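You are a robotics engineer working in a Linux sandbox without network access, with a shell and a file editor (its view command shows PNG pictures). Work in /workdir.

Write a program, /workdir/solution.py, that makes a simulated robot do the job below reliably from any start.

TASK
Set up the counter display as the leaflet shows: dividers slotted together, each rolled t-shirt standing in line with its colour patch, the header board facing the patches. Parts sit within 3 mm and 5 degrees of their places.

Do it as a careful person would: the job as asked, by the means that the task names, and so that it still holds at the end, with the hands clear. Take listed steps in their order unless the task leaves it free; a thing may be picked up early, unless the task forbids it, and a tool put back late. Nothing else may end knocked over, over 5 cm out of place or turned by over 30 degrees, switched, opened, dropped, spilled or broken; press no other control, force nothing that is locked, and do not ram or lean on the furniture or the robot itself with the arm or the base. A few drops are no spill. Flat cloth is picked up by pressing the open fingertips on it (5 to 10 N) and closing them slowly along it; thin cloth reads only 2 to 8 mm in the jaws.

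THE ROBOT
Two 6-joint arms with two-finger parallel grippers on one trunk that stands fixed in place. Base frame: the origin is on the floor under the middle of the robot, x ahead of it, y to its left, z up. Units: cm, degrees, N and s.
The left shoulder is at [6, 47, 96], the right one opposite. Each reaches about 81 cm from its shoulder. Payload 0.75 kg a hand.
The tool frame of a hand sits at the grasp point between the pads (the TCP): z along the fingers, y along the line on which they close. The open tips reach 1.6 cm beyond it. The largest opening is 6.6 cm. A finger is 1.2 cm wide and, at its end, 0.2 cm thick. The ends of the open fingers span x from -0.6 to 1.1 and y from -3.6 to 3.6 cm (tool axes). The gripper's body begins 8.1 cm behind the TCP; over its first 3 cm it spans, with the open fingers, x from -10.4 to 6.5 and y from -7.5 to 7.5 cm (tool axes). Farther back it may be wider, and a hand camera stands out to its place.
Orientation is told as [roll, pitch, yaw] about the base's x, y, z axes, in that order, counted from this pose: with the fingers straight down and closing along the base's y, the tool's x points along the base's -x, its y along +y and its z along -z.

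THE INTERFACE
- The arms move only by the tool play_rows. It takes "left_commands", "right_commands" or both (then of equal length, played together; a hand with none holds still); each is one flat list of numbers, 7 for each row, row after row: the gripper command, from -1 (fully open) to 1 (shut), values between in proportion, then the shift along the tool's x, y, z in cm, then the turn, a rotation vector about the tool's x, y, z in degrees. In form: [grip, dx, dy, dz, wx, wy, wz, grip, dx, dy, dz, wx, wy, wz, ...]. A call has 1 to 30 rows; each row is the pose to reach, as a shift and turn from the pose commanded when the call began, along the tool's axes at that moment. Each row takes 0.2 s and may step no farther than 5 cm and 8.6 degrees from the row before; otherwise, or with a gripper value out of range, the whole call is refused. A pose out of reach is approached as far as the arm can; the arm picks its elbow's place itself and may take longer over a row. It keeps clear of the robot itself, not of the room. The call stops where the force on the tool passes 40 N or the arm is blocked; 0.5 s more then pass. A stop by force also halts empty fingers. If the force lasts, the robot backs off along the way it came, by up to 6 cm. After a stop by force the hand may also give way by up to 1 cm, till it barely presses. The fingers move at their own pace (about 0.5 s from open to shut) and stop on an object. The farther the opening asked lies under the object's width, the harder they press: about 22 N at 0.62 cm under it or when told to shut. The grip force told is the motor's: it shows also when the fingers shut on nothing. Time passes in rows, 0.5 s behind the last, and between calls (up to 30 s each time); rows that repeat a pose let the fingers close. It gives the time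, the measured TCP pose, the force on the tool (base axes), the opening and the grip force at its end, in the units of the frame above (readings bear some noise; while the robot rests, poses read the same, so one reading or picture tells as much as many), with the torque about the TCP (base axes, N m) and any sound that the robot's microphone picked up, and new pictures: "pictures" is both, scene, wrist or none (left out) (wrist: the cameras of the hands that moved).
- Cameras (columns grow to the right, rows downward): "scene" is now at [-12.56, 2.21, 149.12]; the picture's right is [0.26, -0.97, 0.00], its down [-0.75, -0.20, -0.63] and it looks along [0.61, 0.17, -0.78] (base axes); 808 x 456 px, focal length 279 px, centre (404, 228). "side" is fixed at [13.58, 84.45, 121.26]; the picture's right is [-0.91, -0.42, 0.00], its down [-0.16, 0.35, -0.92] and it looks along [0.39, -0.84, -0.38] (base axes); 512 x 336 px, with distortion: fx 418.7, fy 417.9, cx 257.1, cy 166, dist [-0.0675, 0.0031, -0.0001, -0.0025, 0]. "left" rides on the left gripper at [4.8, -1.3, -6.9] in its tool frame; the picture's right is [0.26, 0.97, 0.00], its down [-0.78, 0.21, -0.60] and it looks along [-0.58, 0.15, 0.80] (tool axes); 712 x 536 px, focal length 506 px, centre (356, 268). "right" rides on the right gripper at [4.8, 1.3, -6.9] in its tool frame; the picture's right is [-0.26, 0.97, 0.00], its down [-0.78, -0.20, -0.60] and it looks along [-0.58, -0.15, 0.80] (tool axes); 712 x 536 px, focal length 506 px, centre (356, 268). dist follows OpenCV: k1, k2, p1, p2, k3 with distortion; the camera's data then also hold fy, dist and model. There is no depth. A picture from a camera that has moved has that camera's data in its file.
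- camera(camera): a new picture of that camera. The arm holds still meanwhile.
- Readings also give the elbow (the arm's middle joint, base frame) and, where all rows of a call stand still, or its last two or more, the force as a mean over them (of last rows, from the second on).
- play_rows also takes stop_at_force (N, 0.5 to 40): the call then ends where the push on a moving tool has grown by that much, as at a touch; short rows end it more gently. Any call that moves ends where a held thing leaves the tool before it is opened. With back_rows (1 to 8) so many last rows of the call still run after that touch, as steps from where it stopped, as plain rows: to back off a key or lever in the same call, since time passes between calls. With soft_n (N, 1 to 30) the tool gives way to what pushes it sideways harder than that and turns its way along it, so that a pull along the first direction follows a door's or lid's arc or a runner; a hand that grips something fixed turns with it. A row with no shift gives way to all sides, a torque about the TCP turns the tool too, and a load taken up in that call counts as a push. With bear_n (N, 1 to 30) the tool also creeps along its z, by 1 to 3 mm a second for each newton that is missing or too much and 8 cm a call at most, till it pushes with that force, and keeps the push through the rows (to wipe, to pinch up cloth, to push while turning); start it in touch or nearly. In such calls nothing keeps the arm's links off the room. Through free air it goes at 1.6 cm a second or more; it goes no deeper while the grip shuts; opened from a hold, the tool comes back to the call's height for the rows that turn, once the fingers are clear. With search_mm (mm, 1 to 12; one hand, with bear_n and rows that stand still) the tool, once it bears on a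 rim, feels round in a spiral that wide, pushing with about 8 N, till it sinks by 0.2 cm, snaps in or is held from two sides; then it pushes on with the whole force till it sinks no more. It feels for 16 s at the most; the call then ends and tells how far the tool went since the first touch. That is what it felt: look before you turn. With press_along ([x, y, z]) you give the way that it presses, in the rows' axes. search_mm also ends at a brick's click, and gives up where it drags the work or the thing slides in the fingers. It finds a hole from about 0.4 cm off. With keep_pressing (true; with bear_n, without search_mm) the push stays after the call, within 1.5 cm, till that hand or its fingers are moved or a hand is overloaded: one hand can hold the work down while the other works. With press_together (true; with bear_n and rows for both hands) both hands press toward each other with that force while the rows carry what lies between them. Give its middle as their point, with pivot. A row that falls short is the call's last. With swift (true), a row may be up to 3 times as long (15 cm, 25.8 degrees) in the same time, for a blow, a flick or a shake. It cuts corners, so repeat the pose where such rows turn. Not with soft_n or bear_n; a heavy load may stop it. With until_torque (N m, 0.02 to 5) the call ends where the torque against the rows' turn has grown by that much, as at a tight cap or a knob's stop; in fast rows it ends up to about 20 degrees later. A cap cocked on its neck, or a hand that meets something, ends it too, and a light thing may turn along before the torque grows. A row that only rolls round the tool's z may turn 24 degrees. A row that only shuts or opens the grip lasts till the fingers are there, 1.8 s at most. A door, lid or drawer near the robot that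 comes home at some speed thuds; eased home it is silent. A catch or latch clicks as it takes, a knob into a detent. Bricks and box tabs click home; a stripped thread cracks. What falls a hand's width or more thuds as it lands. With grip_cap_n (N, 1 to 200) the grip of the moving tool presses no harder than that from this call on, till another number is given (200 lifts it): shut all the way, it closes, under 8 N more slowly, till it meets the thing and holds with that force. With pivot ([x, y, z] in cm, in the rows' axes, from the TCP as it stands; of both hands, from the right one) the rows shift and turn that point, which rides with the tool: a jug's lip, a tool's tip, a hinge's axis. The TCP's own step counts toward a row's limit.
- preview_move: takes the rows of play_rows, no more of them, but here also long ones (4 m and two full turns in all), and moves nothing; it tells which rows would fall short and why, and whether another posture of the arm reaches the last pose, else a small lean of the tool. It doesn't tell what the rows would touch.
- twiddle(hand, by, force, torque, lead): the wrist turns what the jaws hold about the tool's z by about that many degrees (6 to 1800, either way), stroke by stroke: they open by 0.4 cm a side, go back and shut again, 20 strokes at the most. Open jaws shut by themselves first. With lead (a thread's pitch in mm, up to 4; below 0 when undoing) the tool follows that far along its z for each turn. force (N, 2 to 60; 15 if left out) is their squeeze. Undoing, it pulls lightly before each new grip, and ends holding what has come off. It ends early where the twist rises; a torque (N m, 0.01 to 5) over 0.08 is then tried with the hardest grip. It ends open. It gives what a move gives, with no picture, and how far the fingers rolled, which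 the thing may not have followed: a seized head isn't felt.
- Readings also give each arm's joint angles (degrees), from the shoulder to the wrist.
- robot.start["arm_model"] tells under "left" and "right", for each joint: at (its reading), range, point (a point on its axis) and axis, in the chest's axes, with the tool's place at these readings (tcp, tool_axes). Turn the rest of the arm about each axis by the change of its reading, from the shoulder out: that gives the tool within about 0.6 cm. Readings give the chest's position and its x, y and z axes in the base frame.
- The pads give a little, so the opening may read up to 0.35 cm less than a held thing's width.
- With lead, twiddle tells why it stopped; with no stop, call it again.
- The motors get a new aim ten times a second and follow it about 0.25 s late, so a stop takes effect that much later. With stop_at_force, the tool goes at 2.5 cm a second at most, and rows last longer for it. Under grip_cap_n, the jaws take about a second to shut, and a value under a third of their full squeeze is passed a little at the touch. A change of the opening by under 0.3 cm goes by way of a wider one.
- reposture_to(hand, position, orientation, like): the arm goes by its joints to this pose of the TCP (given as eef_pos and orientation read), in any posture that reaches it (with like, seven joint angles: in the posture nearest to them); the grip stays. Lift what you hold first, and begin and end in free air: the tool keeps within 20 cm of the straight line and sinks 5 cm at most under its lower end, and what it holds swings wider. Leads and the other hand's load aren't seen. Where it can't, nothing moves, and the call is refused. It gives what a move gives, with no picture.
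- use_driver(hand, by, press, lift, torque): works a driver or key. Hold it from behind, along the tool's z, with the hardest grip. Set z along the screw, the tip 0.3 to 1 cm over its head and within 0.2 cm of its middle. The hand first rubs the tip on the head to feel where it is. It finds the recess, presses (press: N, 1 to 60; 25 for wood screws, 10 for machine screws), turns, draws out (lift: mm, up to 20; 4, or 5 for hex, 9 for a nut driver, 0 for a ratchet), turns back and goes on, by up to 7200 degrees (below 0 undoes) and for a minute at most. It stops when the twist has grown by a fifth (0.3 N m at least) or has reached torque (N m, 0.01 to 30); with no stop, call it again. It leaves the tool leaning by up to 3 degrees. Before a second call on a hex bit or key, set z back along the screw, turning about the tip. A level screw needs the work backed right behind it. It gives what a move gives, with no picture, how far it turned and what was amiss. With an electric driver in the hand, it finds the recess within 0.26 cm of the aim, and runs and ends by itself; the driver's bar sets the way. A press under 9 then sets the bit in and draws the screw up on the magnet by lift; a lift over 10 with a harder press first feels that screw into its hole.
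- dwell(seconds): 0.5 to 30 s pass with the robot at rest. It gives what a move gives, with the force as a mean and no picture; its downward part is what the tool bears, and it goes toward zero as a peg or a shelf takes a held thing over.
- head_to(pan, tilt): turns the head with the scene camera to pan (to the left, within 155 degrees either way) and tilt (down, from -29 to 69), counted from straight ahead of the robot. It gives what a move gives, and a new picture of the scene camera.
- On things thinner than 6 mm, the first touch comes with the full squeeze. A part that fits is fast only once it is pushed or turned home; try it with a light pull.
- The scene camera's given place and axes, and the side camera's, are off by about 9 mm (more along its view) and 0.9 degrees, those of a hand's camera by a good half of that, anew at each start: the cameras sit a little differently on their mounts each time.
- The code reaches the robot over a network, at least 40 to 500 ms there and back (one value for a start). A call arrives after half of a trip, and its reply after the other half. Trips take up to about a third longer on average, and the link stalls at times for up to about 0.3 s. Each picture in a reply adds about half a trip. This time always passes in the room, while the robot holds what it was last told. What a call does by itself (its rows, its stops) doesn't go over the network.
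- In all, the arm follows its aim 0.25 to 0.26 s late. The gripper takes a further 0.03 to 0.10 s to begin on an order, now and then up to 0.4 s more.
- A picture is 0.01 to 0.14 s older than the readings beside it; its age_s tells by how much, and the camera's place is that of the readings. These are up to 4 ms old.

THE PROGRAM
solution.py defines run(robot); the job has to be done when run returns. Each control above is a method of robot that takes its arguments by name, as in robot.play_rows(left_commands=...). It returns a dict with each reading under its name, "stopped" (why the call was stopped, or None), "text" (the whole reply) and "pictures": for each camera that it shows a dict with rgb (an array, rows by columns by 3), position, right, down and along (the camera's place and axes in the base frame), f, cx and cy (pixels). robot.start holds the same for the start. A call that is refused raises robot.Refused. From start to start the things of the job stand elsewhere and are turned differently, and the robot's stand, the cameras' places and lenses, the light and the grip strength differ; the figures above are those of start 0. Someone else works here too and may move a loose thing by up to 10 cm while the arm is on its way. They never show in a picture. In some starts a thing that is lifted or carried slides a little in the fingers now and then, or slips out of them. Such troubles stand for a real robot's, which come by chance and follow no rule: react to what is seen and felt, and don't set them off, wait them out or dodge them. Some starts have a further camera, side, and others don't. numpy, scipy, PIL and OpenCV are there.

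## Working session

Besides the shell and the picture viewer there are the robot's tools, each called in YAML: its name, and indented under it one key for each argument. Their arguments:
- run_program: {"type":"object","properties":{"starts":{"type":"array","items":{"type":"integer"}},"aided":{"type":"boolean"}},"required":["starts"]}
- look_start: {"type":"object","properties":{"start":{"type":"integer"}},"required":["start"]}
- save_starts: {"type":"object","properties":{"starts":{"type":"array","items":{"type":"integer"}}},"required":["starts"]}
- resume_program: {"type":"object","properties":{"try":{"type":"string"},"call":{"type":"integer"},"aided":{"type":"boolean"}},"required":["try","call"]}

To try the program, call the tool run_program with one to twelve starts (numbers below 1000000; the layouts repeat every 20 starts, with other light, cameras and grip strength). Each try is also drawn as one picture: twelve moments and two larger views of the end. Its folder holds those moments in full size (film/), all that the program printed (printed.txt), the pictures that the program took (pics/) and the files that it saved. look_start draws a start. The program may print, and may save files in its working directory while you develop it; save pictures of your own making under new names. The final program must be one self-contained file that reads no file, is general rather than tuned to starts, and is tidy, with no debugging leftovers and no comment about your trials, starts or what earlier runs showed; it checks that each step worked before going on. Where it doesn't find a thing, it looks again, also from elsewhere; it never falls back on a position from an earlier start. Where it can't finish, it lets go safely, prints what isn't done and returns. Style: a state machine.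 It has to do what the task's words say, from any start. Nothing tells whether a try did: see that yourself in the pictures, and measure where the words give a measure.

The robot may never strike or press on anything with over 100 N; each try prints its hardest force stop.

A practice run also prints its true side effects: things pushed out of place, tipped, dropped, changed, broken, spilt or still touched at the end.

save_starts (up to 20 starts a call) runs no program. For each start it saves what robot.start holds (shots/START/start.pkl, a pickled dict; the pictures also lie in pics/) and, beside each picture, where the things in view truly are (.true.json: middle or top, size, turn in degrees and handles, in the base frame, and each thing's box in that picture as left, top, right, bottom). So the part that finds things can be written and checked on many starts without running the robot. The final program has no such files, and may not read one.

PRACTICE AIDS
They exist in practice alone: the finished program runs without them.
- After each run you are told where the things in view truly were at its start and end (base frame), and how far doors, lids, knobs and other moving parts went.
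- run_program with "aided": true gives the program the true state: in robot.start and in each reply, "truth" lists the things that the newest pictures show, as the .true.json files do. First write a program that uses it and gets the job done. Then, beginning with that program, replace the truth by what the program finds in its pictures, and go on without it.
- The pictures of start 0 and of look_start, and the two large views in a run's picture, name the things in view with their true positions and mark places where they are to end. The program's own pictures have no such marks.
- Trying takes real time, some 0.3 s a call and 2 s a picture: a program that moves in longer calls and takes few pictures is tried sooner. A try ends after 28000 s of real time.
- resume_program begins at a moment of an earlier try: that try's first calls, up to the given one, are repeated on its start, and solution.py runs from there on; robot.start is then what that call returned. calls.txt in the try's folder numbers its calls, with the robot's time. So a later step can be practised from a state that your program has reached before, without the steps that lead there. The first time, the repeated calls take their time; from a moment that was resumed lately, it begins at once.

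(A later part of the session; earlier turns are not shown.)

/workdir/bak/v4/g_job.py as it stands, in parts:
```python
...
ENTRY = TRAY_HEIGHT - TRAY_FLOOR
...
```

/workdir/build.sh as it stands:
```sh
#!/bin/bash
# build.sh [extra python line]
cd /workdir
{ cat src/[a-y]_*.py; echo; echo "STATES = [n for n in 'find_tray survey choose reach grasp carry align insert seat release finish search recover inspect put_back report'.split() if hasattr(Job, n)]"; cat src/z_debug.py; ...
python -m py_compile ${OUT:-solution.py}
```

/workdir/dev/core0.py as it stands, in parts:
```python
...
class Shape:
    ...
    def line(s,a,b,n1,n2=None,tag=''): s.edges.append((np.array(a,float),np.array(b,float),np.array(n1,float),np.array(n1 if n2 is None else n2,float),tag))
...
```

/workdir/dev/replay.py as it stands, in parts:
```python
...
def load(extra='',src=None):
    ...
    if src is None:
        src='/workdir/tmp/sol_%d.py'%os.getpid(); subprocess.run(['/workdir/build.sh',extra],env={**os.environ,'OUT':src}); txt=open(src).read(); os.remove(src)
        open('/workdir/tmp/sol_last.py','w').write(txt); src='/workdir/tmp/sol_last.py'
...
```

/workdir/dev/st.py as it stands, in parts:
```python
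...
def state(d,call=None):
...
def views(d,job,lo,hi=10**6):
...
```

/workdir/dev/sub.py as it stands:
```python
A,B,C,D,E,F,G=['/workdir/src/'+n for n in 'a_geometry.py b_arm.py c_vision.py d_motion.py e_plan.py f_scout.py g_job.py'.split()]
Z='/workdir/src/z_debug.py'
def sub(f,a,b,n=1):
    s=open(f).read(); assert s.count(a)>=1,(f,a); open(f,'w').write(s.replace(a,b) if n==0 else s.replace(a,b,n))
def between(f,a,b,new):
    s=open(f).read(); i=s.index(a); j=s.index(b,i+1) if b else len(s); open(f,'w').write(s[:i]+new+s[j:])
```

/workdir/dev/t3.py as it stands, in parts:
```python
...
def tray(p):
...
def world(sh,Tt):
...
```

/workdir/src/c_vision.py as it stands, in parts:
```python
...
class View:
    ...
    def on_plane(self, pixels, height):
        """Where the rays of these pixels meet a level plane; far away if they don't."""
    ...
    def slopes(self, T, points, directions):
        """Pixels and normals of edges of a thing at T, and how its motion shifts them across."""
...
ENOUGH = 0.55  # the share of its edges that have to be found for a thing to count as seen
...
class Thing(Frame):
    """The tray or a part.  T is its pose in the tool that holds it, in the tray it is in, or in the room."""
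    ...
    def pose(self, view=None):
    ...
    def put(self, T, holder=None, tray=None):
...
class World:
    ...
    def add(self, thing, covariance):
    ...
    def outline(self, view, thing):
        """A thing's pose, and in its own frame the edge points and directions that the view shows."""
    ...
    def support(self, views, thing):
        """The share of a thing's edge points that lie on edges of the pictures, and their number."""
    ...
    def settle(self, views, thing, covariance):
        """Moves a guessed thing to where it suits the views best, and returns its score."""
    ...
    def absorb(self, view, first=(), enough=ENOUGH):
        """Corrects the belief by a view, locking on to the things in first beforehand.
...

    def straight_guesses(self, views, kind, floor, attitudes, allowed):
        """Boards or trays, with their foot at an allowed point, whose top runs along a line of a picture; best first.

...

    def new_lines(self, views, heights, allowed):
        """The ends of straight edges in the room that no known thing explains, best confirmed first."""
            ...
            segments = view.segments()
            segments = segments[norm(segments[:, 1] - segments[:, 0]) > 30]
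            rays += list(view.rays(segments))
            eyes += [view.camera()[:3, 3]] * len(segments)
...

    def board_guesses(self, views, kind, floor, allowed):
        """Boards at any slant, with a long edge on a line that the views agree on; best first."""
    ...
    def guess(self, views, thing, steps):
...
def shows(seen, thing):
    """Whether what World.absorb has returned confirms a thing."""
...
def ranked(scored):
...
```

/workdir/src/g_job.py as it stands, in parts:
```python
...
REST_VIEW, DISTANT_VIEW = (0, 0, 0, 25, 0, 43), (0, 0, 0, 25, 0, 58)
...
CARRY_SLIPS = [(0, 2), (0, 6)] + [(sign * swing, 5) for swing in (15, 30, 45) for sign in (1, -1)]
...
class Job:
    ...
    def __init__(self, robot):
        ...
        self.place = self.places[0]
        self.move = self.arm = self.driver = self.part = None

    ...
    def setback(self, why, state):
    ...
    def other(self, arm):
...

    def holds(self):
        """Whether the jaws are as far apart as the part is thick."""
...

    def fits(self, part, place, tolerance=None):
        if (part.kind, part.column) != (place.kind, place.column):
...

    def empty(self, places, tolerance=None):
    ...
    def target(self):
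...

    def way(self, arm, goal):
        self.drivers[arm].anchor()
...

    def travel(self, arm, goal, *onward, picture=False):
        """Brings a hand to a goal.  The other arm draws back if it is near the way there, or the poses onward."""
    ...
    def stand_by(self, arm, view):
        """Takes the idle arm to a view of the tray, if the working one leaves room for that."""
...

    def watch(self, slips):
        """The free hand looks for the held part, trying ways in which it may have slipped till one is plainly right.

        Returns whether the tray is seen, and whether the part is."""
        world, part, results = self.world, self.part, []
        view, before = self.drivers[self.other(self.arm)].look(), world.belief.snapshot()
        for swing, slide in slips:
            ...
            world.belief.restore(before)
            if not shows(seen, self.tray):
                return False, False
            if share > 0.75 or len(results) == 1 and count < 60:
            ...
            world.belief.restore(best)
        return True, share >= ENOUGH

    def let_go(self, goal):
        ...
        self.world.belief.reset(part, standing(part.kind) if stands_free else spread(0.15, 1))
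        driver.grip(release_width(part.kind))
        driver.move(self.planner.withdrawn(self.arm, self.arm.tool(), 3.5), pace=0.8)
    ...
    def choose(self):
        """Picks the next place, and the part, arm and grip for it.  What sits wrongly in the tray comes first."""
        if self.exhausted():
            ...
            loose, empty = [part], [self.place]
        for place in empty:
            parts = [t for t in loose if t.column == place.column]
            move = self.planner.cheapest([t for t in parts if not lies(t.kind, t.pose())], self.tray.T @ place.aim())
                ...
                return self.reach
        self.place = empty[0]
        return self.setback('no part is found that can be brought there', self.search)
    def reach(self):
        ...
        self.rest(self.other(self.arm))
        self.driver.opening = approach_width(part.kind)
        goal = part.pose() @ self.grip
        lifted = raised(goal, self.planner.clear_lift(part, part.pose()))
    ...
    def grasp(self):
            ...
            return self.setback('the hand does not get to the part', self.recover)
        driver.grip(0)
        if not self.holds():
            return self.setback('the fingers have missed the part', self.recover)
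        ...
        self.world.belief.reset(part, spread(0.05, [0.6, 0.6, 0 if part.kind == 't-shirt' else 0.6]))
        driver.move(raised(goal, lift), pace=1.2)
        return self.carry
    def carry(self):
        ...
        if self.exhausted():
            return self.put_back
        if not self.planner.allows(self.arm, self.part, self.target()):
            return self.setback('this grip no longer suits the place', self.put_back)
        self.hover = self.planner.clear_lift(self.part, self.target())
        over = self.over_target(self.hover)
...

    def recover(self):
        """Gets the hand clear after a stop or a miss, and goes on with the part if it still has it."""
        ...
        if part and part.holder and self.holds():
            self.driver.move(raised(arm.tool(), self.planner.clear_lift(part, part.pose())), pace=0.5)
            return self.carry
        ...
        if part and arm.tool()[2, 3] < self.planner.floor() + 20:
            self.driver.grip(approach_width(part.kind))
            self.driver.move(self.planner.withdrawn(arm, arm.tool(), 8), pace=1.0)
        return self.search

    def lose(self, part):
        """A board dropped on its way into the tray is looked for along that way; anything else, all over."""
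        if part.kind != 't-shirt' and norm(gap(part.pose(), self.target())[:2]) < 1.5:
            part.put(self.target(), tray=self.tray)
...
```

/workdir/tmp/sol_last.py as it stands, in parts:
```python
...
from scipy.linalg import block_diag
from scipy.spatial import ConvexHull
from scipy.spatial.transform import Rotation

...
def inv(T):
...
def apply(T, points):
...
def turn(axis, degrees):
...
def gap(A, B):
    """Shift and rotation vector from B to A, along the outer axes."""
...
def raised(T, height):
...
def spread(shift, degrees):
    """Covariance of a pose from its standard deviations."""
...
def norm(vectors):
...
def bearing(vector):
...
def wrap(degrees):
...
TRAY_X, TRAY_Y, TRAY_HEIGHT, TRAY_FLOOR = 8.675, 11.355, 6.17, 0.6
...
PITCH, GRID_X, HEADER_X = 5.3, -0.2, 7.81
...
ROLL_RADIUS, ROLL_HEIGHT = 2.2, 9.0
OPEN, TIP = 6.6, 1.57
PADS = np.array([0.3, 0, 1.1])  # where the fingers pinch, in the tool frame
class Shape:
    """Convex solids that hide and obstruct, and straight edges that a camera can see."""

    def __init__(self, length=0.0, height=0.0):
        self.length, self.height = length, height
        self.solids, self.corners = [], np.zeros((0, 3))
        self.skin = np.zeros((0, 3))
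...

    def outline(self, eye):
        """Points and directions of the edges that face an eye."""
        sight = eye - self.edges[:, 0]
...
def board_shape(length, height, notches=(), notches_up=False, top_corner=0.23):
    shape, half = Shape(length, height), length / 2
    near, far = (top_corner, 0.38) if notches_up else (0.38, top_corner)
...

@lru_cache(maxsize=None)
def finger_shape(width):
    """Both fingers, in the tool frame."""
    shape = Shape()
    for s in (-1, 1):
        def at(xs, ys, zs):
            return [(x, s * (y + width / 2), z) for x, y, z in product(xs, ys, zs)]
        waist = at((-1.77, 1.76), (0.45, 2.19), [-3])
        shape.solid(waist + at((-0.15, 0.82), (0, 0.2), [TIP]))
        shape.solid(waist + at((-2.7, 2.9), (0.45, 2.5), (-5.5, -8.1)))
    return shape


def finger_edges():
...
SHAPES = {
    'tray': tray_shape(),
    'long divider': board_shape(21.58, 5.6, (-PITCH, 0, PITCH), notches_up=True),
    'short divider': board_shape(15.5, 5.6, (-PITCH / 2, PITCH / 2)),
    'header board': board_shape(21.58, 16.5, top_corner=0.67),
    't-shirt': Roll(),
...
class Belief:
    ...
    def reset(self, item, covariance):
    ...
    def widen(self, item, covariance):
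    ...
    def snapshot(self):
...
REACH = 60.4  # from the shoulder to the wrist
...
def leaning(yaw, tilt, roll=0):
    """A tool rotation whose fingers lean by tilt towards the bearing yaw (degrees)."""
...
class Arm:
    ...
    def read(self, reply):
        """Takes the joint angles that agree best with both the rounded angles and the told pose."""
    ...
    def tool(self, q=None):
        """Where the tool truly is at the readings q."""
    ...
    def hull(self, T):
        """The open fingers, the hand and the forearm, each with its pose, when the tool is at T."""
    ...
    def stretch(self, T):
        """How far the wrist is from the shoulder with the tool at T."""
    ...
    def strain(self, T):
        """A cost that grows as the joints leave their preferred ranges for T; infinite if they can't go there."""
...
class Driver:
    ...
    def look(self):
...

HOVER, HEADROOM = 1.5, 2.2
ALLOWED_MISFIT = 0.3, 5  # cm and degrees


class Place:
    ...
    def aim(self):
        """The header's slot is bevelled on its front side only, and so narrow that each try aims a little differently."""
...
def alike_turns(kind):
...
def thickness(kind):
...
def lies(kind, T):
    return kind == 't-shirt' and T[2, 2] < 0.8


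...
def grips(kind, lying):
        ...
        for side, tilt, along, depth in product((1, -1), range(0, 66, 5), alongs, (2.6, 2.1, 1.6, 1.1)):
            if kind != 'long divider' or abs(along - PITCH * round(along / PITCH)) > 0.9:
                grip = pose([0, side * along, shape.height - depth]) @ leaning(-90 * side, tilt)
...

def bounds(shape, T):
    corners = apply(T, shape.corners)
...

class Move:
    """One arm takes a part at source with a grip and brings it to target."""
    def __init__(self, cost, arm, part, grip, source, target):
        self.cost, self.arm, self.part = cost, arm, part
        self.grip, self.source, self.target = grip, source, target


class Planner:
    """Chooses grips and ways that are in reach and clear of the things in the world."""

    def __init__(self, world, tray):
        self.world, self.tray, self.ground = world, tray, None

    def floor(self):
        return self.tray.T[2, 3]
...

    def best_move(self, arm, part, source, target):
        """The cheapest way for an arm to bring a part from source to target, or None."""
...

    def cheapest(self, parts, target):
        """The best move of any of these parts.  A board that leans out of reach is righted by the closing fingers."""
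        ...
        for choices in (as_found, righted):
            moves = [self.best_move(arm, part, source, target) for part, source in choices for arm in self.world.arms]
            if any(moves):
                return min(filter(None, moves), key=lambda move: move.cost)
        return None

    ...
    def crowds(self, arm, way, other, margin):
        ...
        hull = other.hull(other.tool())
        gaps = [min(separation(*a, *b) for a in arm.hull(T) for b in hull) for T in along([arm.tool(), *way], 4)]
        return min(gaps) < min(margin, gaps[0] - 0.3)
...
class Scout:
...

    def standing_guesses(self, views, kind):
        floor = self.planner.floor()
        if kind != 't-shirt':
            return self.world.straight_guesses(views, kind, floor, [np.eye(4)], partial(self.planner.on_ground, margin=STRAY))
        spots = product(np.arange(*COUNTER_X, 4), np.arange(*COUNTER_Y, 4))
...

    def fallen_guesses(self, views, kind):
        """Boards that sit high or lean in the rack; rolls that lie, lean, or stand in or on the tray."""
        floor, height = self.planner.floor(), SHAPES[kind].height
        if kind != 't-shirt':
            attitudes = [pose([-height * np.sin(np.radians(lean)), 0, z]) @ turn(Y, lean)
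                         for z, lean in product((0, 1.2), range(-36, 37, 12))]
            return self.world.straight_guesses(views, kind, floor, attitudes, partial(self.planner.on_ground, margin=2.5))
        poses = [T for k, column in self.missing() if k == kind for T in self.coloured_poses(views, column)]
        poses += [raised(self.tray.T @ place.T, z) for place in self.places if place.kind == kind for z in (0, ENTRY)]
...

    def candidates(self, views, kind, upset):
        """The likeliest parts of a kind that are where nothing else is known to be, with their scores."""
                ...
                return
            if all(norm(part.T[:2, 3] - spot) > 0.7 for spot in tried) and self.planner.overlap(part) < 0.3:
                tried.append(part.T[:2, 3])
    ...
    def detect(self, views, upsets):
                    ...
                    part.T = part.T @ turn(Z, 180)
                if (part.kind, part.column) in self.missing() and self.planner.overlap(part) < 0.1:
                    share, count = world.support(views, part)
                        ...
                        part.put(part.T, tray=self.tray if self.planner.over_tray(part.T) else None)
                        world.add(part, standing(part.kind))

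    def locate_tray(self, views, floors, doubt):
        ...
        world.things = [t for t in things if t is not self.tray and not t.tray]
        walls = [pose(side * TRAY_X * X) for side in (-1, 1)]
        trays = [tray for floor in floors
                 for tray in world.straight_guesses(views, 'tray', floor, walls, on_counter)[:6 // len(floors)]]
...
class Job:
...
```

View /workdir/tmp/fb_all.jpg

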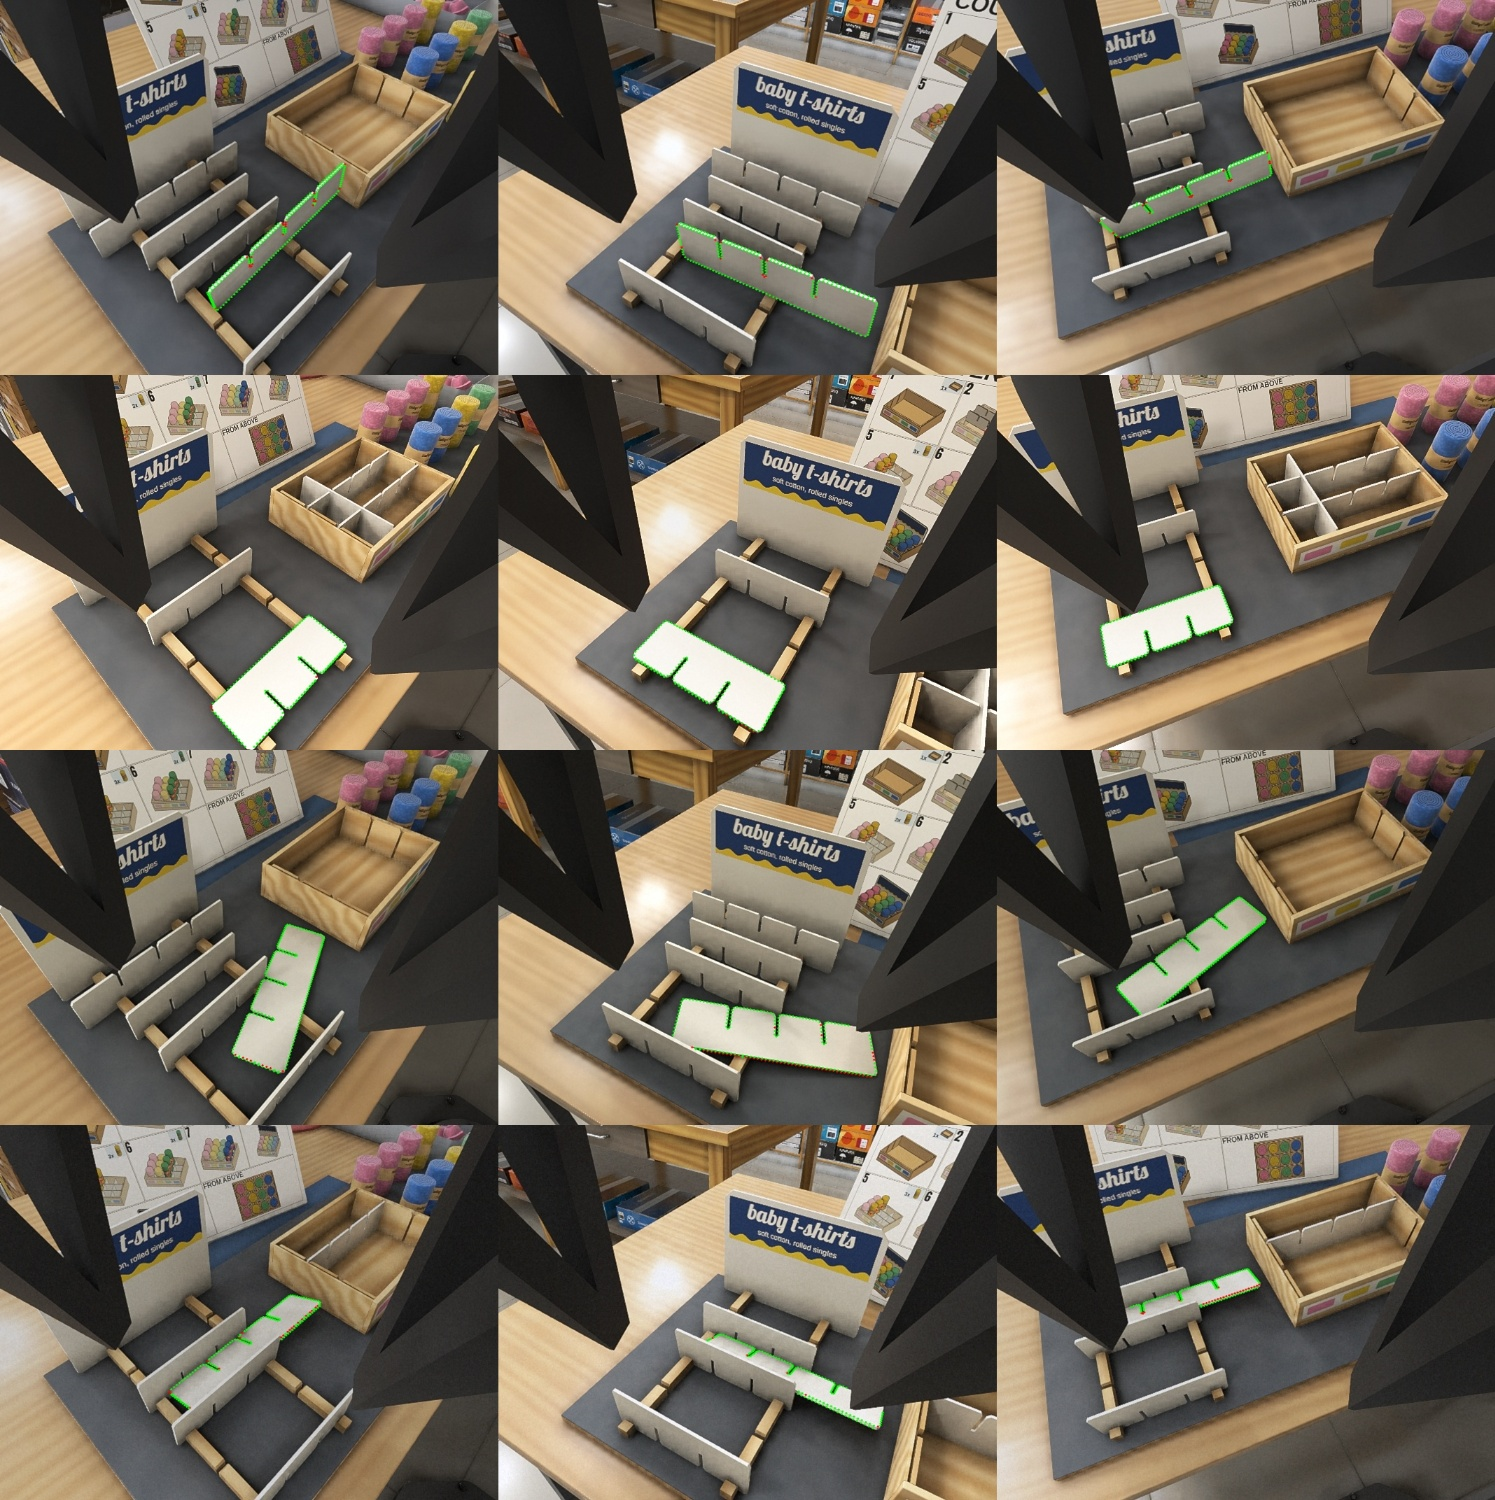

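```bash
cd /workdir; python - <<'E'
import sys; sys.path.insert(0,'dev')
from sub import *
sub(A,"from scipy.spatial import ConvexHull\n","from scipy.spatial import ConvexHull, KDTree\n")
between(C,"    def straight_guesses(","    def new_lines(",'''    def unexplained(self, view, pixels):
        """Which of these pixels lie off the outlines of all known things."""
        known = np.vstack([view.slopes(*self.outline(view, thing))[0] for thing in self.things])
        return KDTree(known).query(pixels)[0] > 4

    def novelty(self, views, thing):
        """The share of a guessed thing's edge points that no known thing accounts for."""
        own = np.concatenate([self.unexplained(view, view.slopes(*self.outline(view, thing))[0]) for view in views])
        return own.sum() / max(len(own), 1)

    def straight_guesses(self, views, kind, floor, walls, allowed):
        """Boards or trays that stand at an allowed point, with their top along a line of a picture; best first.

        walls tells how far the thing's middle may be from such a line."""
        shape, guesses = SHAPES[kind], []
        for view in views:
            for (a, b), wall in product(view.on_plane(view.segments(), floor + shape.height), walls):
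                spare = shape.length - norm(b - a)
                if -2 < spare < shape.length - 4:
                    T = pose([*(a + b)[:2] / 2, floor]) @ turn(Z, wrap(2 * (bearing(b - a) - 90)) / 2) @ pose(wall * X)
                    slides = np.outer(np.linspace(-1, 1, 61) * (spare / 2 + 1), np.eye(6)[1])
                    guesses += [self.guess([view], Thing(kind, T), slides)] if allowed(T[:3, 3]) else []
        return ranked(guesses)

''')
sub(C,'''            segments = segments[norm(segments[:, 1] - segments[:, 0]) > 30]
''','''            own = self.unexplained(view, np.linspace(segments[:, 0], segments[:, 1], 8)).mean(0)
            segments = segments[(own > 0.3) & (norm(segments[:, 1] - segments[:, 0]) > 30)]
''')
sub(F,"floor, [np.eye(4)], partial","floor, [0], partial")
between(F,"    def fallen_guesses(","        poses = [T for k",'''    def fallen_guesses(self, views, kind):
        """Boards at any slant; rolls that lie, lean, or stand in or on the tray."""
        if kind != 't-shirt':
            return self.world.board_guesses(views, kind, self.planner.floor(), self.near_ground)
''')
sub(F,"partial(self.planner.on_ground, margin=STRAY))","self.near_ground)")
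sub(F,"    def standing_guesses(",'''    def near_ground(self, point):
        return self.planner.on_ground(point, STRAY)

    def standing_guesses(''')
sub(F,'''        walls = [pose(side * TRAY_X * X) for side in (-1, 1)]
''','''        walls = -TRAY_X, TRAY_X
''')
E
cat > dev/fb.py <<'E'
import sys; sys.path.insert(0,'/workdir/dev')
from st import *
def searched(d,after):
    """The job at the first search after this call, with the tour's views."""
    L=open(d+'/trace.txt').read().split('\n')
    ends=[int(l[:3]) for l in L if l[4:].startswith('search ->') and int(l[:3])>after]
    starts=[int(l[:3]) for l in L if '-> search' in l and int(l[:3])<ends[0]]
    job=state(d,ends[0]); V=views(d,job,starts[-1]+1,ends[0]); return job,V,state(d,starts[-1])
def lean(T): return np.degrees(np.arccos(T[2,2])),np.degrees(np.arcsin(T[2,1]))
if __name__=='__main__':
  for a in sys.argv[1:]:
    d,after=a.split(':'); job,V,before=searched('runs/'+d,int(after)); w=job.world; pl=job.planner
    w.things=[t for t in w.things if t.columns.start<len(before.world.belief.P)]
    print(d,len(V),dict(job.scout.missing()))
    for kind,_ in job.scout.missing():
        if kind=='t-shirt': continue
        t0=time.time(); gs=job.scout.fallen_guesses(V,kind); print(' %.0fs'%(time.time()-t0),len(gs)); best=None
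        for t in gs[:5]:
            o=pl.overlap(t); s0=w.support(V,t); T0=t.T; n0=w.novelty(V,t); w.settle(V,t,fallen(kind)); sc=w.settle(V,t,standing(kind)); s=w.support(V,t)
            print('  ',apply(t.T,t.shape.height/2*Z),np.array(lean(t.T)).round(),'sup %.2f -> %.2f/%d'%(s0[0],*s),'score %.0f'%sc,'overlap %.2f %.2f'%(o,pl.overlap(t)),'novel %.2f %.2f'%(n0,w.novelty(V,t)),flush=True)
            if best is None or sc>best[0]: best=sc,t
        if best: cv2.imwrite('tmp/fb_%s.jpg'%d,np.hstack([draw(w,V[i],[best[1]]) for i in (3,5,6)]))
E
export OMP_NUM_THREADS=1 OPENBLAS_NUM_THREADS=1
(timeout 550 python dev/fb.py 018_start77:33 018_start80:118 013_start45:32 013_start46:498 > tmp/fb1.txt 2>&1 &
timeout 550 python dev/fb.py 014_start55:33 014_start63:150 013_start47:85 014_start57:134 > tmp/fb2.txt 2>&1; wait); cat tmp/fb1.txt tmp/fb2.txt
```

```text
018_start77 20 {('long divider', None): 1}
 37s 30
   [45.88 27.88 79.44] [ 8. -8.] sup 0.57 -> 0.91/2483 score 900 overlap -5.37 -4.60 novel 0.84 0.85
   [45.85 27.97 79.51] [7. 7.] sup 0.60 -> 0.91/2482 score 922 overlap -5.28 -4.96 novel 0.84 0.85
   [45.86 27.93 79.49] [7. 7.] sup 0.46 -> 0.91/2474 score 907 overlap -5.33 -4.84 novel 0.87 0.86
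   [77.04  5.1  81.26] [54. -1.] sup 0.66 -> 0.68/2139 score 382 overlap -22.36 -23.39 novel 1.00 1.00
   [70.11  8.16 75.14] [131.   1.] sup 0.60 -> 0.72/2414 score 340 overlap -5.90 -11.25 novel 0.95 0.91
018_start80 20 {('short divider', None): 1}
 27s 20
   [51.42 12.15 81.23] [87.  1.] sup 0.68 -> 0.85/1592 score 386 overlap 0.46 -0.33 novel 0.17 0.06
   [69.53 13.37 76.53] [55. -0.] sup 0.68 -> 0.67/1858 score 227 overlap -7.13 -6.57 novel 0.98 0.98
   [70.12  4.11 75.83] [126.  -1.] sup 0.60 -> 0.69/1784 score 188 overlap -13.42 -17.40 novel 1.00 1.00
   [41.31 33.02 76.61] [89. -0.] sup 0.80 -> 0.96/1234 score 485 overlap -32.85 -33.23 novel 1.00 1.00
   [69.58 13.89 76.52] [54. -3.] sup 0.62 -> 0.68/1850 score 224 overlap -3.91 -5.72 novel 0.97 0.98
013_start45 20 {('long divider', None): 1}
 34s 30
   [73.28  0.46 76.58] [123.  -1.] sup 0.64 -> 0.67/2661 score 282 overlap -12.15 -13.53 novel 0.98 0.98
   [72.06  0.91 76.03] [47. -2.] sup 0.57 -> 0.62/2579 score 167 overlap -13.21 -17.37 novel 0.98 0.98
   [73.71 -5.94 75.34] [48. -2.] sup 0.58 -> 0.64/2496 score 212 overlap -10.70 -14.59 novel 0.96 0.96
   [73.55  2.15 76.64] [124.  -0.] sup 0.58 -> 0.68/2700 score 337 overlap -14.92 -16.57 novel 0.98 0.98
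   [43.67 32.83 78.21] [1. 0.] sup 0.45 -> 0.89/2035 score 647 overlap -15.46 -16.02 novel 0.99 0.99
013_start46 20 {('header board', None): 1}
 42s 30
   [63.76 33.67 83.4 ] [ 0. -0.] sup 0.74 -> 0.82/1942 score 478 overlap -22.56 -22.56 novel 0.98 0.98
   [63.78 33.71 83.4 ] [0. 0.] sup 0.72 -> 0.82/1983 score 509 overlap -22.30 -22.81 novel 0.98 0.98
   [63.71 33.66 83.42] [0. 0.] sup 0.59 -> 0.81/1984 score 503 overlap -21.62 -22.57 novel 0.98 0.98
   [63.71 33.66 83.44] [ 0. -0.] sup 0.73 -> 0.82/1944 score 501 overlap -23.01 -22.54 novel 0.98 0.98
   [75.8   2.86 83.28] [149.   2.] sup 0.50 -> 0.66/1786 score 177 overlap -28.26 -23.44 novel 0.98 0.98
014_start55 20 {('long divider', None): 1}
 31s 30
   [45.91 24.37 76.22] [87.  6.] sup 0.81 -> 0.94/2178 score 873 overlap -0.08 0.14 novel 0.92 0.92
   [70.15  3.93 75.05] [131.  -1.] sup 0.65 -> 0.71/2303 score 339 overlap -12.34 -16.42 novel 0.97 0.92
   [69.36  9.41 76.24] [126.   2.] sup 0.63 -> 0.68/2464 score 262 overlap -7.84 -6.72 novel 0.99 0.98
   [69.54  5.79 75.92] [126.  -0.] sup 0.57 -> 0.66/2517 score 248 overlap -11.96 -14.92 novel 0.99 0.98
   [69.57  8.35 76.03] [54. -1.] sup 0.58 -> 0.65/2425 score 243 overlap -7.06 -8.89 novel 0.96 0.99
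014_start63 20 {('long divider', None): 1}
 35s 30
   [51.76 27.65 77.58] [114.   0.] sup 0.79 -> 0.87/1885 score 572 overlap 0.49 0.11 novel 0.75 0.73
   [51.91 27.67 77.44] [115.  -1.] sup 0.58 -> 0.87/1915 score 561 overlap -0.14 -0.08 novel 0.75 0.74
   [51.79 27.64 77.59] [114.  -1.] sup 0.71 -> 0.85/1886 score 545 overlap 0.36 0.41 novel 0.73 0.74
   [51.73 27.67 77.66] [115.   0.] sup 0.44 -> 0.86/1881 score 592 overlap -0.55 0.31 novel 0.74 0.73
   [72.11 10.44 76.33] [52.  3.] sup 0.51 -> 0.62/2253 score 159 overlap -15.13 -14.77 novel 0.99 0.99
013_start47 20 {('short divider', None): 2}
 31s 23
   [48.98 32.9  77.99] [ 0. -0.] sup 0.63 -> 0.85/1912 score 582 overlap -16.06 -16.09 novel 0.98 0.96
   [48.94 32.9  78.1 ] [0. 0.] sup 0.61 -> 0.85/1904 score 578 overlap -15.71 -16.27 novel 0.95 0.96
   [48.95 32.88 78.11] [ 0. -0.] sup 0.54 -> 0.85/1907 score 564 overlap -16.65 -16.28 novel 0.98 0.96
   [71.84  5.62 75.07] [50.  0.] sup 0.56 -> 0.65/2051 score 196 overlap -17.89 -20.07 novel 1.00 0.99
   [48.95 32.86 78.11] [ 1. -0.] sup 0.56 -> 0.85/1908 score 561 overlap -15.32 -16.30 novel 0.94 0.96
014_start57 20 {('short divider', None): 1}
 33s 23
   [51.53 12.58 81.04] [88.  1.] sup 0.76 -> 0.87/1573 score 467 overlap 0.10 -0.23 novel 0.09 0.07
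   [54.98 33.43 79.11] [0. 0.] sup 0.57 -> 0.94/1796 score 705 overlap -32.55 -31.62 novel 1.00 0.99
   [54.93 33.43 79.15] [1. 0.] sup 0.64 -> 0.94/1795 score 708 overlap -32.28 -31.81 novel 1.00 0.99
   [54.95 33.4  79.13] [0. 0.] sup 0.65 -> 0.94/1796 score 697 overlap -29.85 -31.54 novel 0.98 0.99
   [69.93 11.81 74.91] [50. -1.] sup 0.56 -> 0.70/1953 score 283 overlap -9.73 -10.09 novel 0.97 0.90
```

```bash
cd /workdir; python - <<'E'
import sys; sys.path.insert(0,'dev')
from sub import *
# ---- scout
sub(F,'''    def near_ground(self, point):
        return self.planner.on_ground(point, STRAY)

''','')
sub(F,"floor, [0], self.near_ground)","floor, [0], partial(self.planner.on_ground, margin=STRAY))")
sub(F,"self.planner.floor(), self.near_ground)","self.planner.floor(), partial(self.planner.on_ground, margin=4))")
sub(F,"    def candidates(",'''    def vacant(self, views, part, upset, overlap):
        """Whether nothing else is known to be where a part would be.  An upset board may touch anything."""
        if upset and part.kind != 't-shirt':
            return self.world.novelty(views, part) > 0.4
        return self.planner.overlap(part) < overlap

    def candidates(''')
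sub(F,"and self.planner.overlap(part) < 0.3:","and self.vacant(views, part, upset, 0.3):")
sub(F,"and self.planner.overlap(part) < 0.1:","and self.vacant(views, part, upsets, 0.1):")
sub(F,"world.add(part, standing(part.kind))","world.add(part, 0.2 * fallen(part.kind) if askew(part) else standing(part.kind))")

# ---- planner
sub(E,"HOVER, HEADROOM = 1.5, 2.2\n","HOVER, HEADROOM = 1.5, 2.2\nPRESS = 1.0  # a grip by the edges is planned so far short of where the fingertips end, since they may touch down\n")
sub(E,'''    return kind == 't-shirt' and T[2, 2] < 0.8
''','''    return T[2, 2] < (0.8 if kind == 't-shirt' else 0.6)


def askew(part):
    return part.pose()[2, 2] < 0.997
''')
sub(E,"def bounds(",'''@lru_cache(maxsize=None)
def edge_grips(kind):
    """Ways to take a fallen divider across its width, cheapest first.  One near its end leaves room for the other hand."""
    shape, ways = SHAPES[kind], []
    alongs = [y for y in np.arange(1, shape.length - 1, 0.5) - shape.length / 2 if shape.off_notches(y)]
    for side, tilt, roll, along in product((1, -1), range(-30, 41, 10), range(-30, 31, 15), alongs):
        face = pose([0, side * along, shape.height / 2]) @ turn(Y, 90) @ leaning(90 * side, tilt, roll)
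        depth = 0.45 + shape.height / 2 * abs(np.sin(np.radians(roll))) - PRESS
        ways.append((abs(tilt) / 20 + (roll / 20) ** 2 + ((along + 4) / 4) ** 2, face @ pose([-PADS[0], 0, depth - TIP])))
    return sorted(ways, key=lambda way: way[0])


def bounds(''')
sub(E,"if kind != 'long divider' or abs(along - PITCH * round(along / PITCH)) > 0.9:","if kind != 'long divider' or shape.off_notches(along):")
sub(A,'''    def __init__(self, length=0.0, height=0.0):
        self.length, self.height = length, height
''','''    def __init__(self, length=0.0, height=0.0, notches=()):
        self.length, self.height, self.notches = length, height, notches
''')
sub(A,"    def outline(self, eye):\n        \"\"\"Points and","    def off_notches(self, y):\n        return all(abs(y - notch) > 0.9 for notch in self.notches)\n\n    def outline(self, eye):\n        \"\"\"Points and")
sub(A,"shape, half = Shape(length, height), length / 2","shape, half = Shape(length, height, notches), length / 2")
sub(E,'''        self.grip, self.source, self.target = grip, source, target
''','''        self.grip, self.source, self.target = grip, source, target
        self.by_edges = abs(grip[2, 1]) > 0.5

    def holds(self):
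        """Whether the jaws are as far apart as the part is thick, or wide."""
        if self.by_edges:
            return 0.7 < self.arm.width / self.part.shape.height < 1.07
        width = thickness(self.part.kind)
        return -0.2 - width / 15 < self.arm.width - width < 0.3
''')
between(E,"    def best_move(","    def cheapest(",'''    def end(self, part, poses, opening):
        """One end of a move: all poses that are alike there, the fingers' opening, and the lift above it."""
        alike = [T @ turn(Z, angle) for T in poses for angle in alike_turns(part.kind)]
        return alike, opening, self.clear_lift(part, poses[0])

    def best_grip(self, arm, part, ways, *ends):
        """The move, from the last of these ends to the first, with the grip that suits them best; or None."""
        obstacles, best, least = self.resting(part), None, np.inf
        for cost, grip in ways:
            if cost >= least:
                break
            chosen = []
            for poses, opening, lift in ends:
                if cost < least:
                    extra, T = self.stance(arm, poses, grip, opening, lift, obstacles)
                    cost += extra
                    chosen.append(T)
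            if cost < least and separation(arm.body, grip, part.shape, np.eye(4)) > 0.3:
                best, least = Move(cost, arm, part, grip, chosen[-1], chosen[0]), cost
        return best

    def best_move(self, arm, part, source, target):
        """The cheapest way for an arm to bring a part from source to target, or None."""
        lying = lies(part.kind, source)
        sources = [source, source @ pose(ROLL_HEIGHT * Z) @ turn(X, 180)] if lying else [source]
        return self.best_grip(arm, part, grips(part.kind, lying), self.end(part, [target], release_width(part.kind)),
                              self.end(part, sources, approach_width(part.kind)))

    def pick_up(self, dividers):
        """The best move that takes one of these dividers by its edges, or None."""
        return cheapest_of(self.best_grip(arm, part, edge_grips(part.kind), self.end(part, [part.pose()], OPEN))
                           for part in dividers for arm in self.world.arms)

    def hand_over(self, taker, part, target):
        """A move that takes a part from the other hand, where both arms are at ease, to target; or None."""
        giver, held = part.holder, inv(part.T)
        ways = (way for way in grips(part.kind, False)
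                if clearance(self.hand(giver, held, OPEN), self.hand(taker, way[1], OPEN)) > 3.5)
        move = self.best_grip(taker, part, ways, self.end(part, [target], release_width(part.kind)))
        if not move:
            return None
        rated, obstacles = [], self.resting()
        for rotation in Rotation.random(2000, self.world.random).as_matrix():
            T = pose(self.tray.T[:3, 3] + [-5, 0, 19], rotation) @ pose(-part.shape.height / 2 * Z)
            stances = [(giver, T @ held), (taker, T @ move.grip), (taker, T @ move.grip @ pose(-8 * Z))]
            if all(tool[2, 2] < -0.35 and arm.stretch(tool) < REACH - 1 for arm, tool in stances):
                rated.append((sum(arm.strain(tool) for arm, tool in stances) + 5 * T[2, 1] ** 2, T))
        for cost, T in sorted(rated, key=lambda entry: entry[0]):
            hulls = giver.hull(T @ held), taker.hull(T @ move.grip)
            if cost < np.inf and clearance(*hulls) > 3 and self.room([*hulls[0], *hulls[1], (part.shape, T)], obstacles) >= 2:
                return Move(move.cost + cost, taker, part, move.grip, T, move.target)
        return None

''')
sub(E,'''            moves = [self.best_move(arm, part, source, target) for part, source in choices for arm in self.world.arms]
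            if any(moves):
                return min(filter(None, moves), key=lambda move: move.cost)
''','''            move = cheapest_of(self.best_move(arm, part, source, target) for part, source in choices for arm in self.world.arms)
            if move:
                return move
''')
sub(E,"class Move:",'''def clearance(these, those):
    """The least separation between two lists of shapes with their poses."""
    return min(separation(*a, *b) for a in these for b in those)


class Move:''')
sub(E,"class Planner:",'''def cheapest_of(moves):
    return min(filter(None, moves), key=lambda move: move.cost, default=None)


class Planner:''')
sub(E,"gaps = [min(separation(*a, *b) for a in arm.hull(T) for b in hull) for T in","gaps = [clearance(arm.hull(T), hull) for T in")

# ---- job
between(G,"    def holds(self):","    def fits(","")
sub(G,"self.holds()","self.move.holds()",0)
sub(G,"self.move = self.arm = self.driver = self.part = None","self.move = self.offered = self.arm = self.driver = self.part = None")
sub(G,"    def way(self, arm, goal):",'''    def begin(self, place, move, into_tray):
        """Makes a move the present one."""
        self.place, self.move, self.into_tray = place, move, into_tray
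        self.part, self.arm, self.driver = move.part, move.arm, self.drivers[move.arm]
        self.spin = inv(self.tray.T @ place.aim()) @ move.target
        self.grip = inv(self.part.pose()) @ move.source @ move.grip

    def attach(self, T):
        """Notes that the fingers have shut on the part at T, and so have drawn it to their middle."""
        part = self.part
        part.put(T, holder=self.arm)
        part.T = pose(-Y * apply(part.T @ self.move.grip, PADS)[1]) @ part.T
        pinched = spread(0.05, [0.6, 0.6, 0 if part.kind == 't-shirt' else 0.6])
        self.world.belief.reset(part, fallen(part.kind) if self.move.by_edges else pinched)

    def draw_back(self, arm, opening):
        """Opens a hand that is near something, at least so far, and draws it back along its fingers."""
        self.drivers[arm].grip(max(opening, arm.width + 0.9))
        self.drivers[arm].move(self.planner.withdrawn(arm, arm.tool(), 8), pace=1.0)

    def way(self, arm, goal):''')
sub(G,'''    def watch(self, slips):
        """The free hand looks for the held part, trying ways in which it may have slipped till one is plainly right.
''','''    def watch(self, slips, own_camera=False):
        """A hand looks for the held part, trying ways in which it may have slipped till one is plainly right.
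''')
sub(G,"view, before = self.drivers[self.other(self.arm)].look(), world.belief.snapshot()","view, before = self.drivers[self.arm if own_camera else self.other(self.arm)].look(), world.belief.snapshot()")
sub(G,'''            if not shows(seen, self.tray):
                return False, False''','''            if not own_camera and not shows(seen, self.tray):
                return False, False''')
sub(G,"        return True, share >= ENOUGH","        return shows(seen, self.tray), share >= ENOUGH")
sub(G,"driver.grip(release_width(part.kind))","driver.grip(OPEN if self.move.by_edges else release_width(part.kind))")
between(G,"        for place in empty:\n","        self.place = empty[0]",'''        upset = [t for t in loose if t.kind.endswith('divider') and askew(t)]
        for choice, place in product((upset, loose), empty):
            parts = [t for t in choice if t.column == place.column]
            direct = self.planner.cheapest([t for t in parts if not lies(t.kind, t.pose())], self.tray.T @ place.aim())
            move = direct or parts and (self.planner.relay(parts) if place.kind == 't-shirt' else
                                        choice is upset and self.planner.pick_up(parts))
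            if move:
                self.begin(place, move, into_tray=move is direct)
                return self.reach
''')
sub(G,"What sits wrongly in the tray comes first.","What is amiss comes first.")
sub(G,"        self.driver.opening = approach_width(part.kind)\n        goal = part.pose() @ self.grip","        self.driver.opening = OPEN if self.move.by_edges else approach_width(part.kind)\n        goal = part.pose() @ self.grip")
between(G,"        driver.grip(0)\n","        driver.move(raised(goal, lift)",'''        if self.move.by_edges:
            driver.move(goal @ pose(PRESS * Z), pace=0.2)
        driver.grip(0)
        if not self.move.holds():
            return self.setback('the fingers have missed the part', self.recover)
        self.attach(self.move.source)
''')
sub(G,'''            return self.put_back
        if not self.planner.allows(''','''            return self.put_back
        if self.move.by_edges:
            return self.offer
        if not self.planner.allows(''')
sub(G,"    def recover(self):",'''    def offer(self):
        """Holds a divider that has been picked up by its edges out to the other hand."""
        part, taker = self.part, self.other(self.arm)
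        self.stand_by(taker, DISTANT_VIEW)
        if not self.watch(CARRY_SLIPS, own_camera=True)[1]:
            return self.setback('the part is not made out in the fingers', self.put_back)
        places = {self.planner.hand_over(taker, part, self.tray.T @ p.aim()): p for p in self.empty(self.steps[0])}
        move = cheapest_of(places)
        if not move:
            return self.setback('the other hand cannot take the part over', self.put_back)
        trace('offer', places[move], 'cost', move.cost, 'grip', move.grip[:3, 3], 'tilt', np.degrees(np.arccos(-move.grip[2, 2])), 'held', inv(part.T)[:3, 3])
        self.offered = places[move], move
        self.travel(self.arm, move.source @ inv(part.T))
        if not self.move.holds() or not self.watch(CARRY_SLIPS, own_camera=True)[1]:
            return self.setback('the part has moved in the fingers', self.carry)
        return self.take_over

    def take_over(self):
        """The other hand pinches the divider that is held out to it, and the first one lets go."""
        part, giver, (place, move) = self.part, self.arm, self.offered
        taker, goal = self.drivers[move.arm], part.pose() @ move.grip
        taker.opening = approach_width(part.kind)
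        way = self.way(move.arm, self.planner.withdrawn(move.arm, goal, 8))
        if move.arm.strain(goal) == np.inf or self.planner.crowds(move.arm, [*way, goal], giver, 2):
            return self.setback('the other hand cannot get at the part', self.carry)
        with suppress(Stopped):
            view = taker.move(*way, picture=True)
            self.world.belief.widen(part, 0.3 * fallen(part.kind))
            if shows(self.world.absorb(view, [part]), part):
                goal = part.pose() @ move.grip
                taker.move(goal, pace=1.2)
                if taker.settle(goal, 0.15):
                    taker.grip(0)
        if not move.holds():
            self.draw_back(move.arm, approach_width(part.kind))
            return self.setback('the other hand does not get hold of the part', self.carry)
        move.source = raised(move.target, ENTRY)
        self.begin(place, move, into_tray=True)
        self.attach(part.pose())
        self.draw_back(giver, OPEN)
        self.stand_by(giver, DISTANT_VIEW)
        return self.carry

    def recover(self):''')
sub(G,"self.driver.move(raised(arm.tool(), self.planner.clear_lift(part, part.pose())), pace=0.5)","self.driver.move(raised(arm.tool(), max(self.planner.clear_lift(part, part.pose()), 0)), pace=0.5)")
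sub(G,'''            self.driver.grip(approach_width(part.kind))
            self.driver.move(self.planner.withdrawn(arm, arm.tool(), 8), pace=1.0)
''','''            self.draw_back(arm, approach_width(part.kind))
''')
sub(G,"if part.kind != 't-shirt' and norm(gap(part.pose(), self.target())[:2]) < 1.5:","if part.kind != 't-shirt' and self.into_tray and norm(gap(part.pose(), self.target())[:2]) < 1.5:")
sub('/workdir/build.sh',"put_back report","put_back offer take_over report")
E
./build.sh; sed -n '/def choose/,/def reach/p' src/g_job.py
```

```text
    def choose(self):
        """Picks the next place, and the part, arm and grip for it.  What is amiss comes first."""
        if self.exhausted():
            return self.finish
        step = self.steps[0]
        empty = self.empty(step)
        if not empty:
            return self.inspect
        loose = [t for t in self.world.things if t.kind == step[0].kind and not any(self.fits(t, p) for p in step)]
        for part in [t for t in loose if t.tray][:1]:
            self.place = min((p for p in empty if p.column == part.column), key=lambda p: norm(gap(p.T, part.T)[:3]))
            self.setback('it is %.2f cm and %.1f degrees off' % misfit(part, self.tray.T @ self.place.T), None)
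            loose, empty = [part], [self.place]
        upset = [t for t in loose if t.kind.endswith('divider') and askew(t)]
        for choice, place in product((upset, loose), empty):
            parts = [t for t in choice if t.column == place.column]
            direct = self.planner.cheapest([t for t in parts if not lies(t.kind, t.pose())], self.tray.T @ place.aim())
            move = direct or parts and (self.planner.relay(parts) if place.kind == 't-shirt' else
                                        choice is upset and self.planner.pick_up(parts))
            if move:
                self.begin(place, move, into_tray=move is direct)
                return self.reach
        self.place = empty[0]
        return self.setback('no part is found that can be brought there', self.search)

    def reach(self):
```

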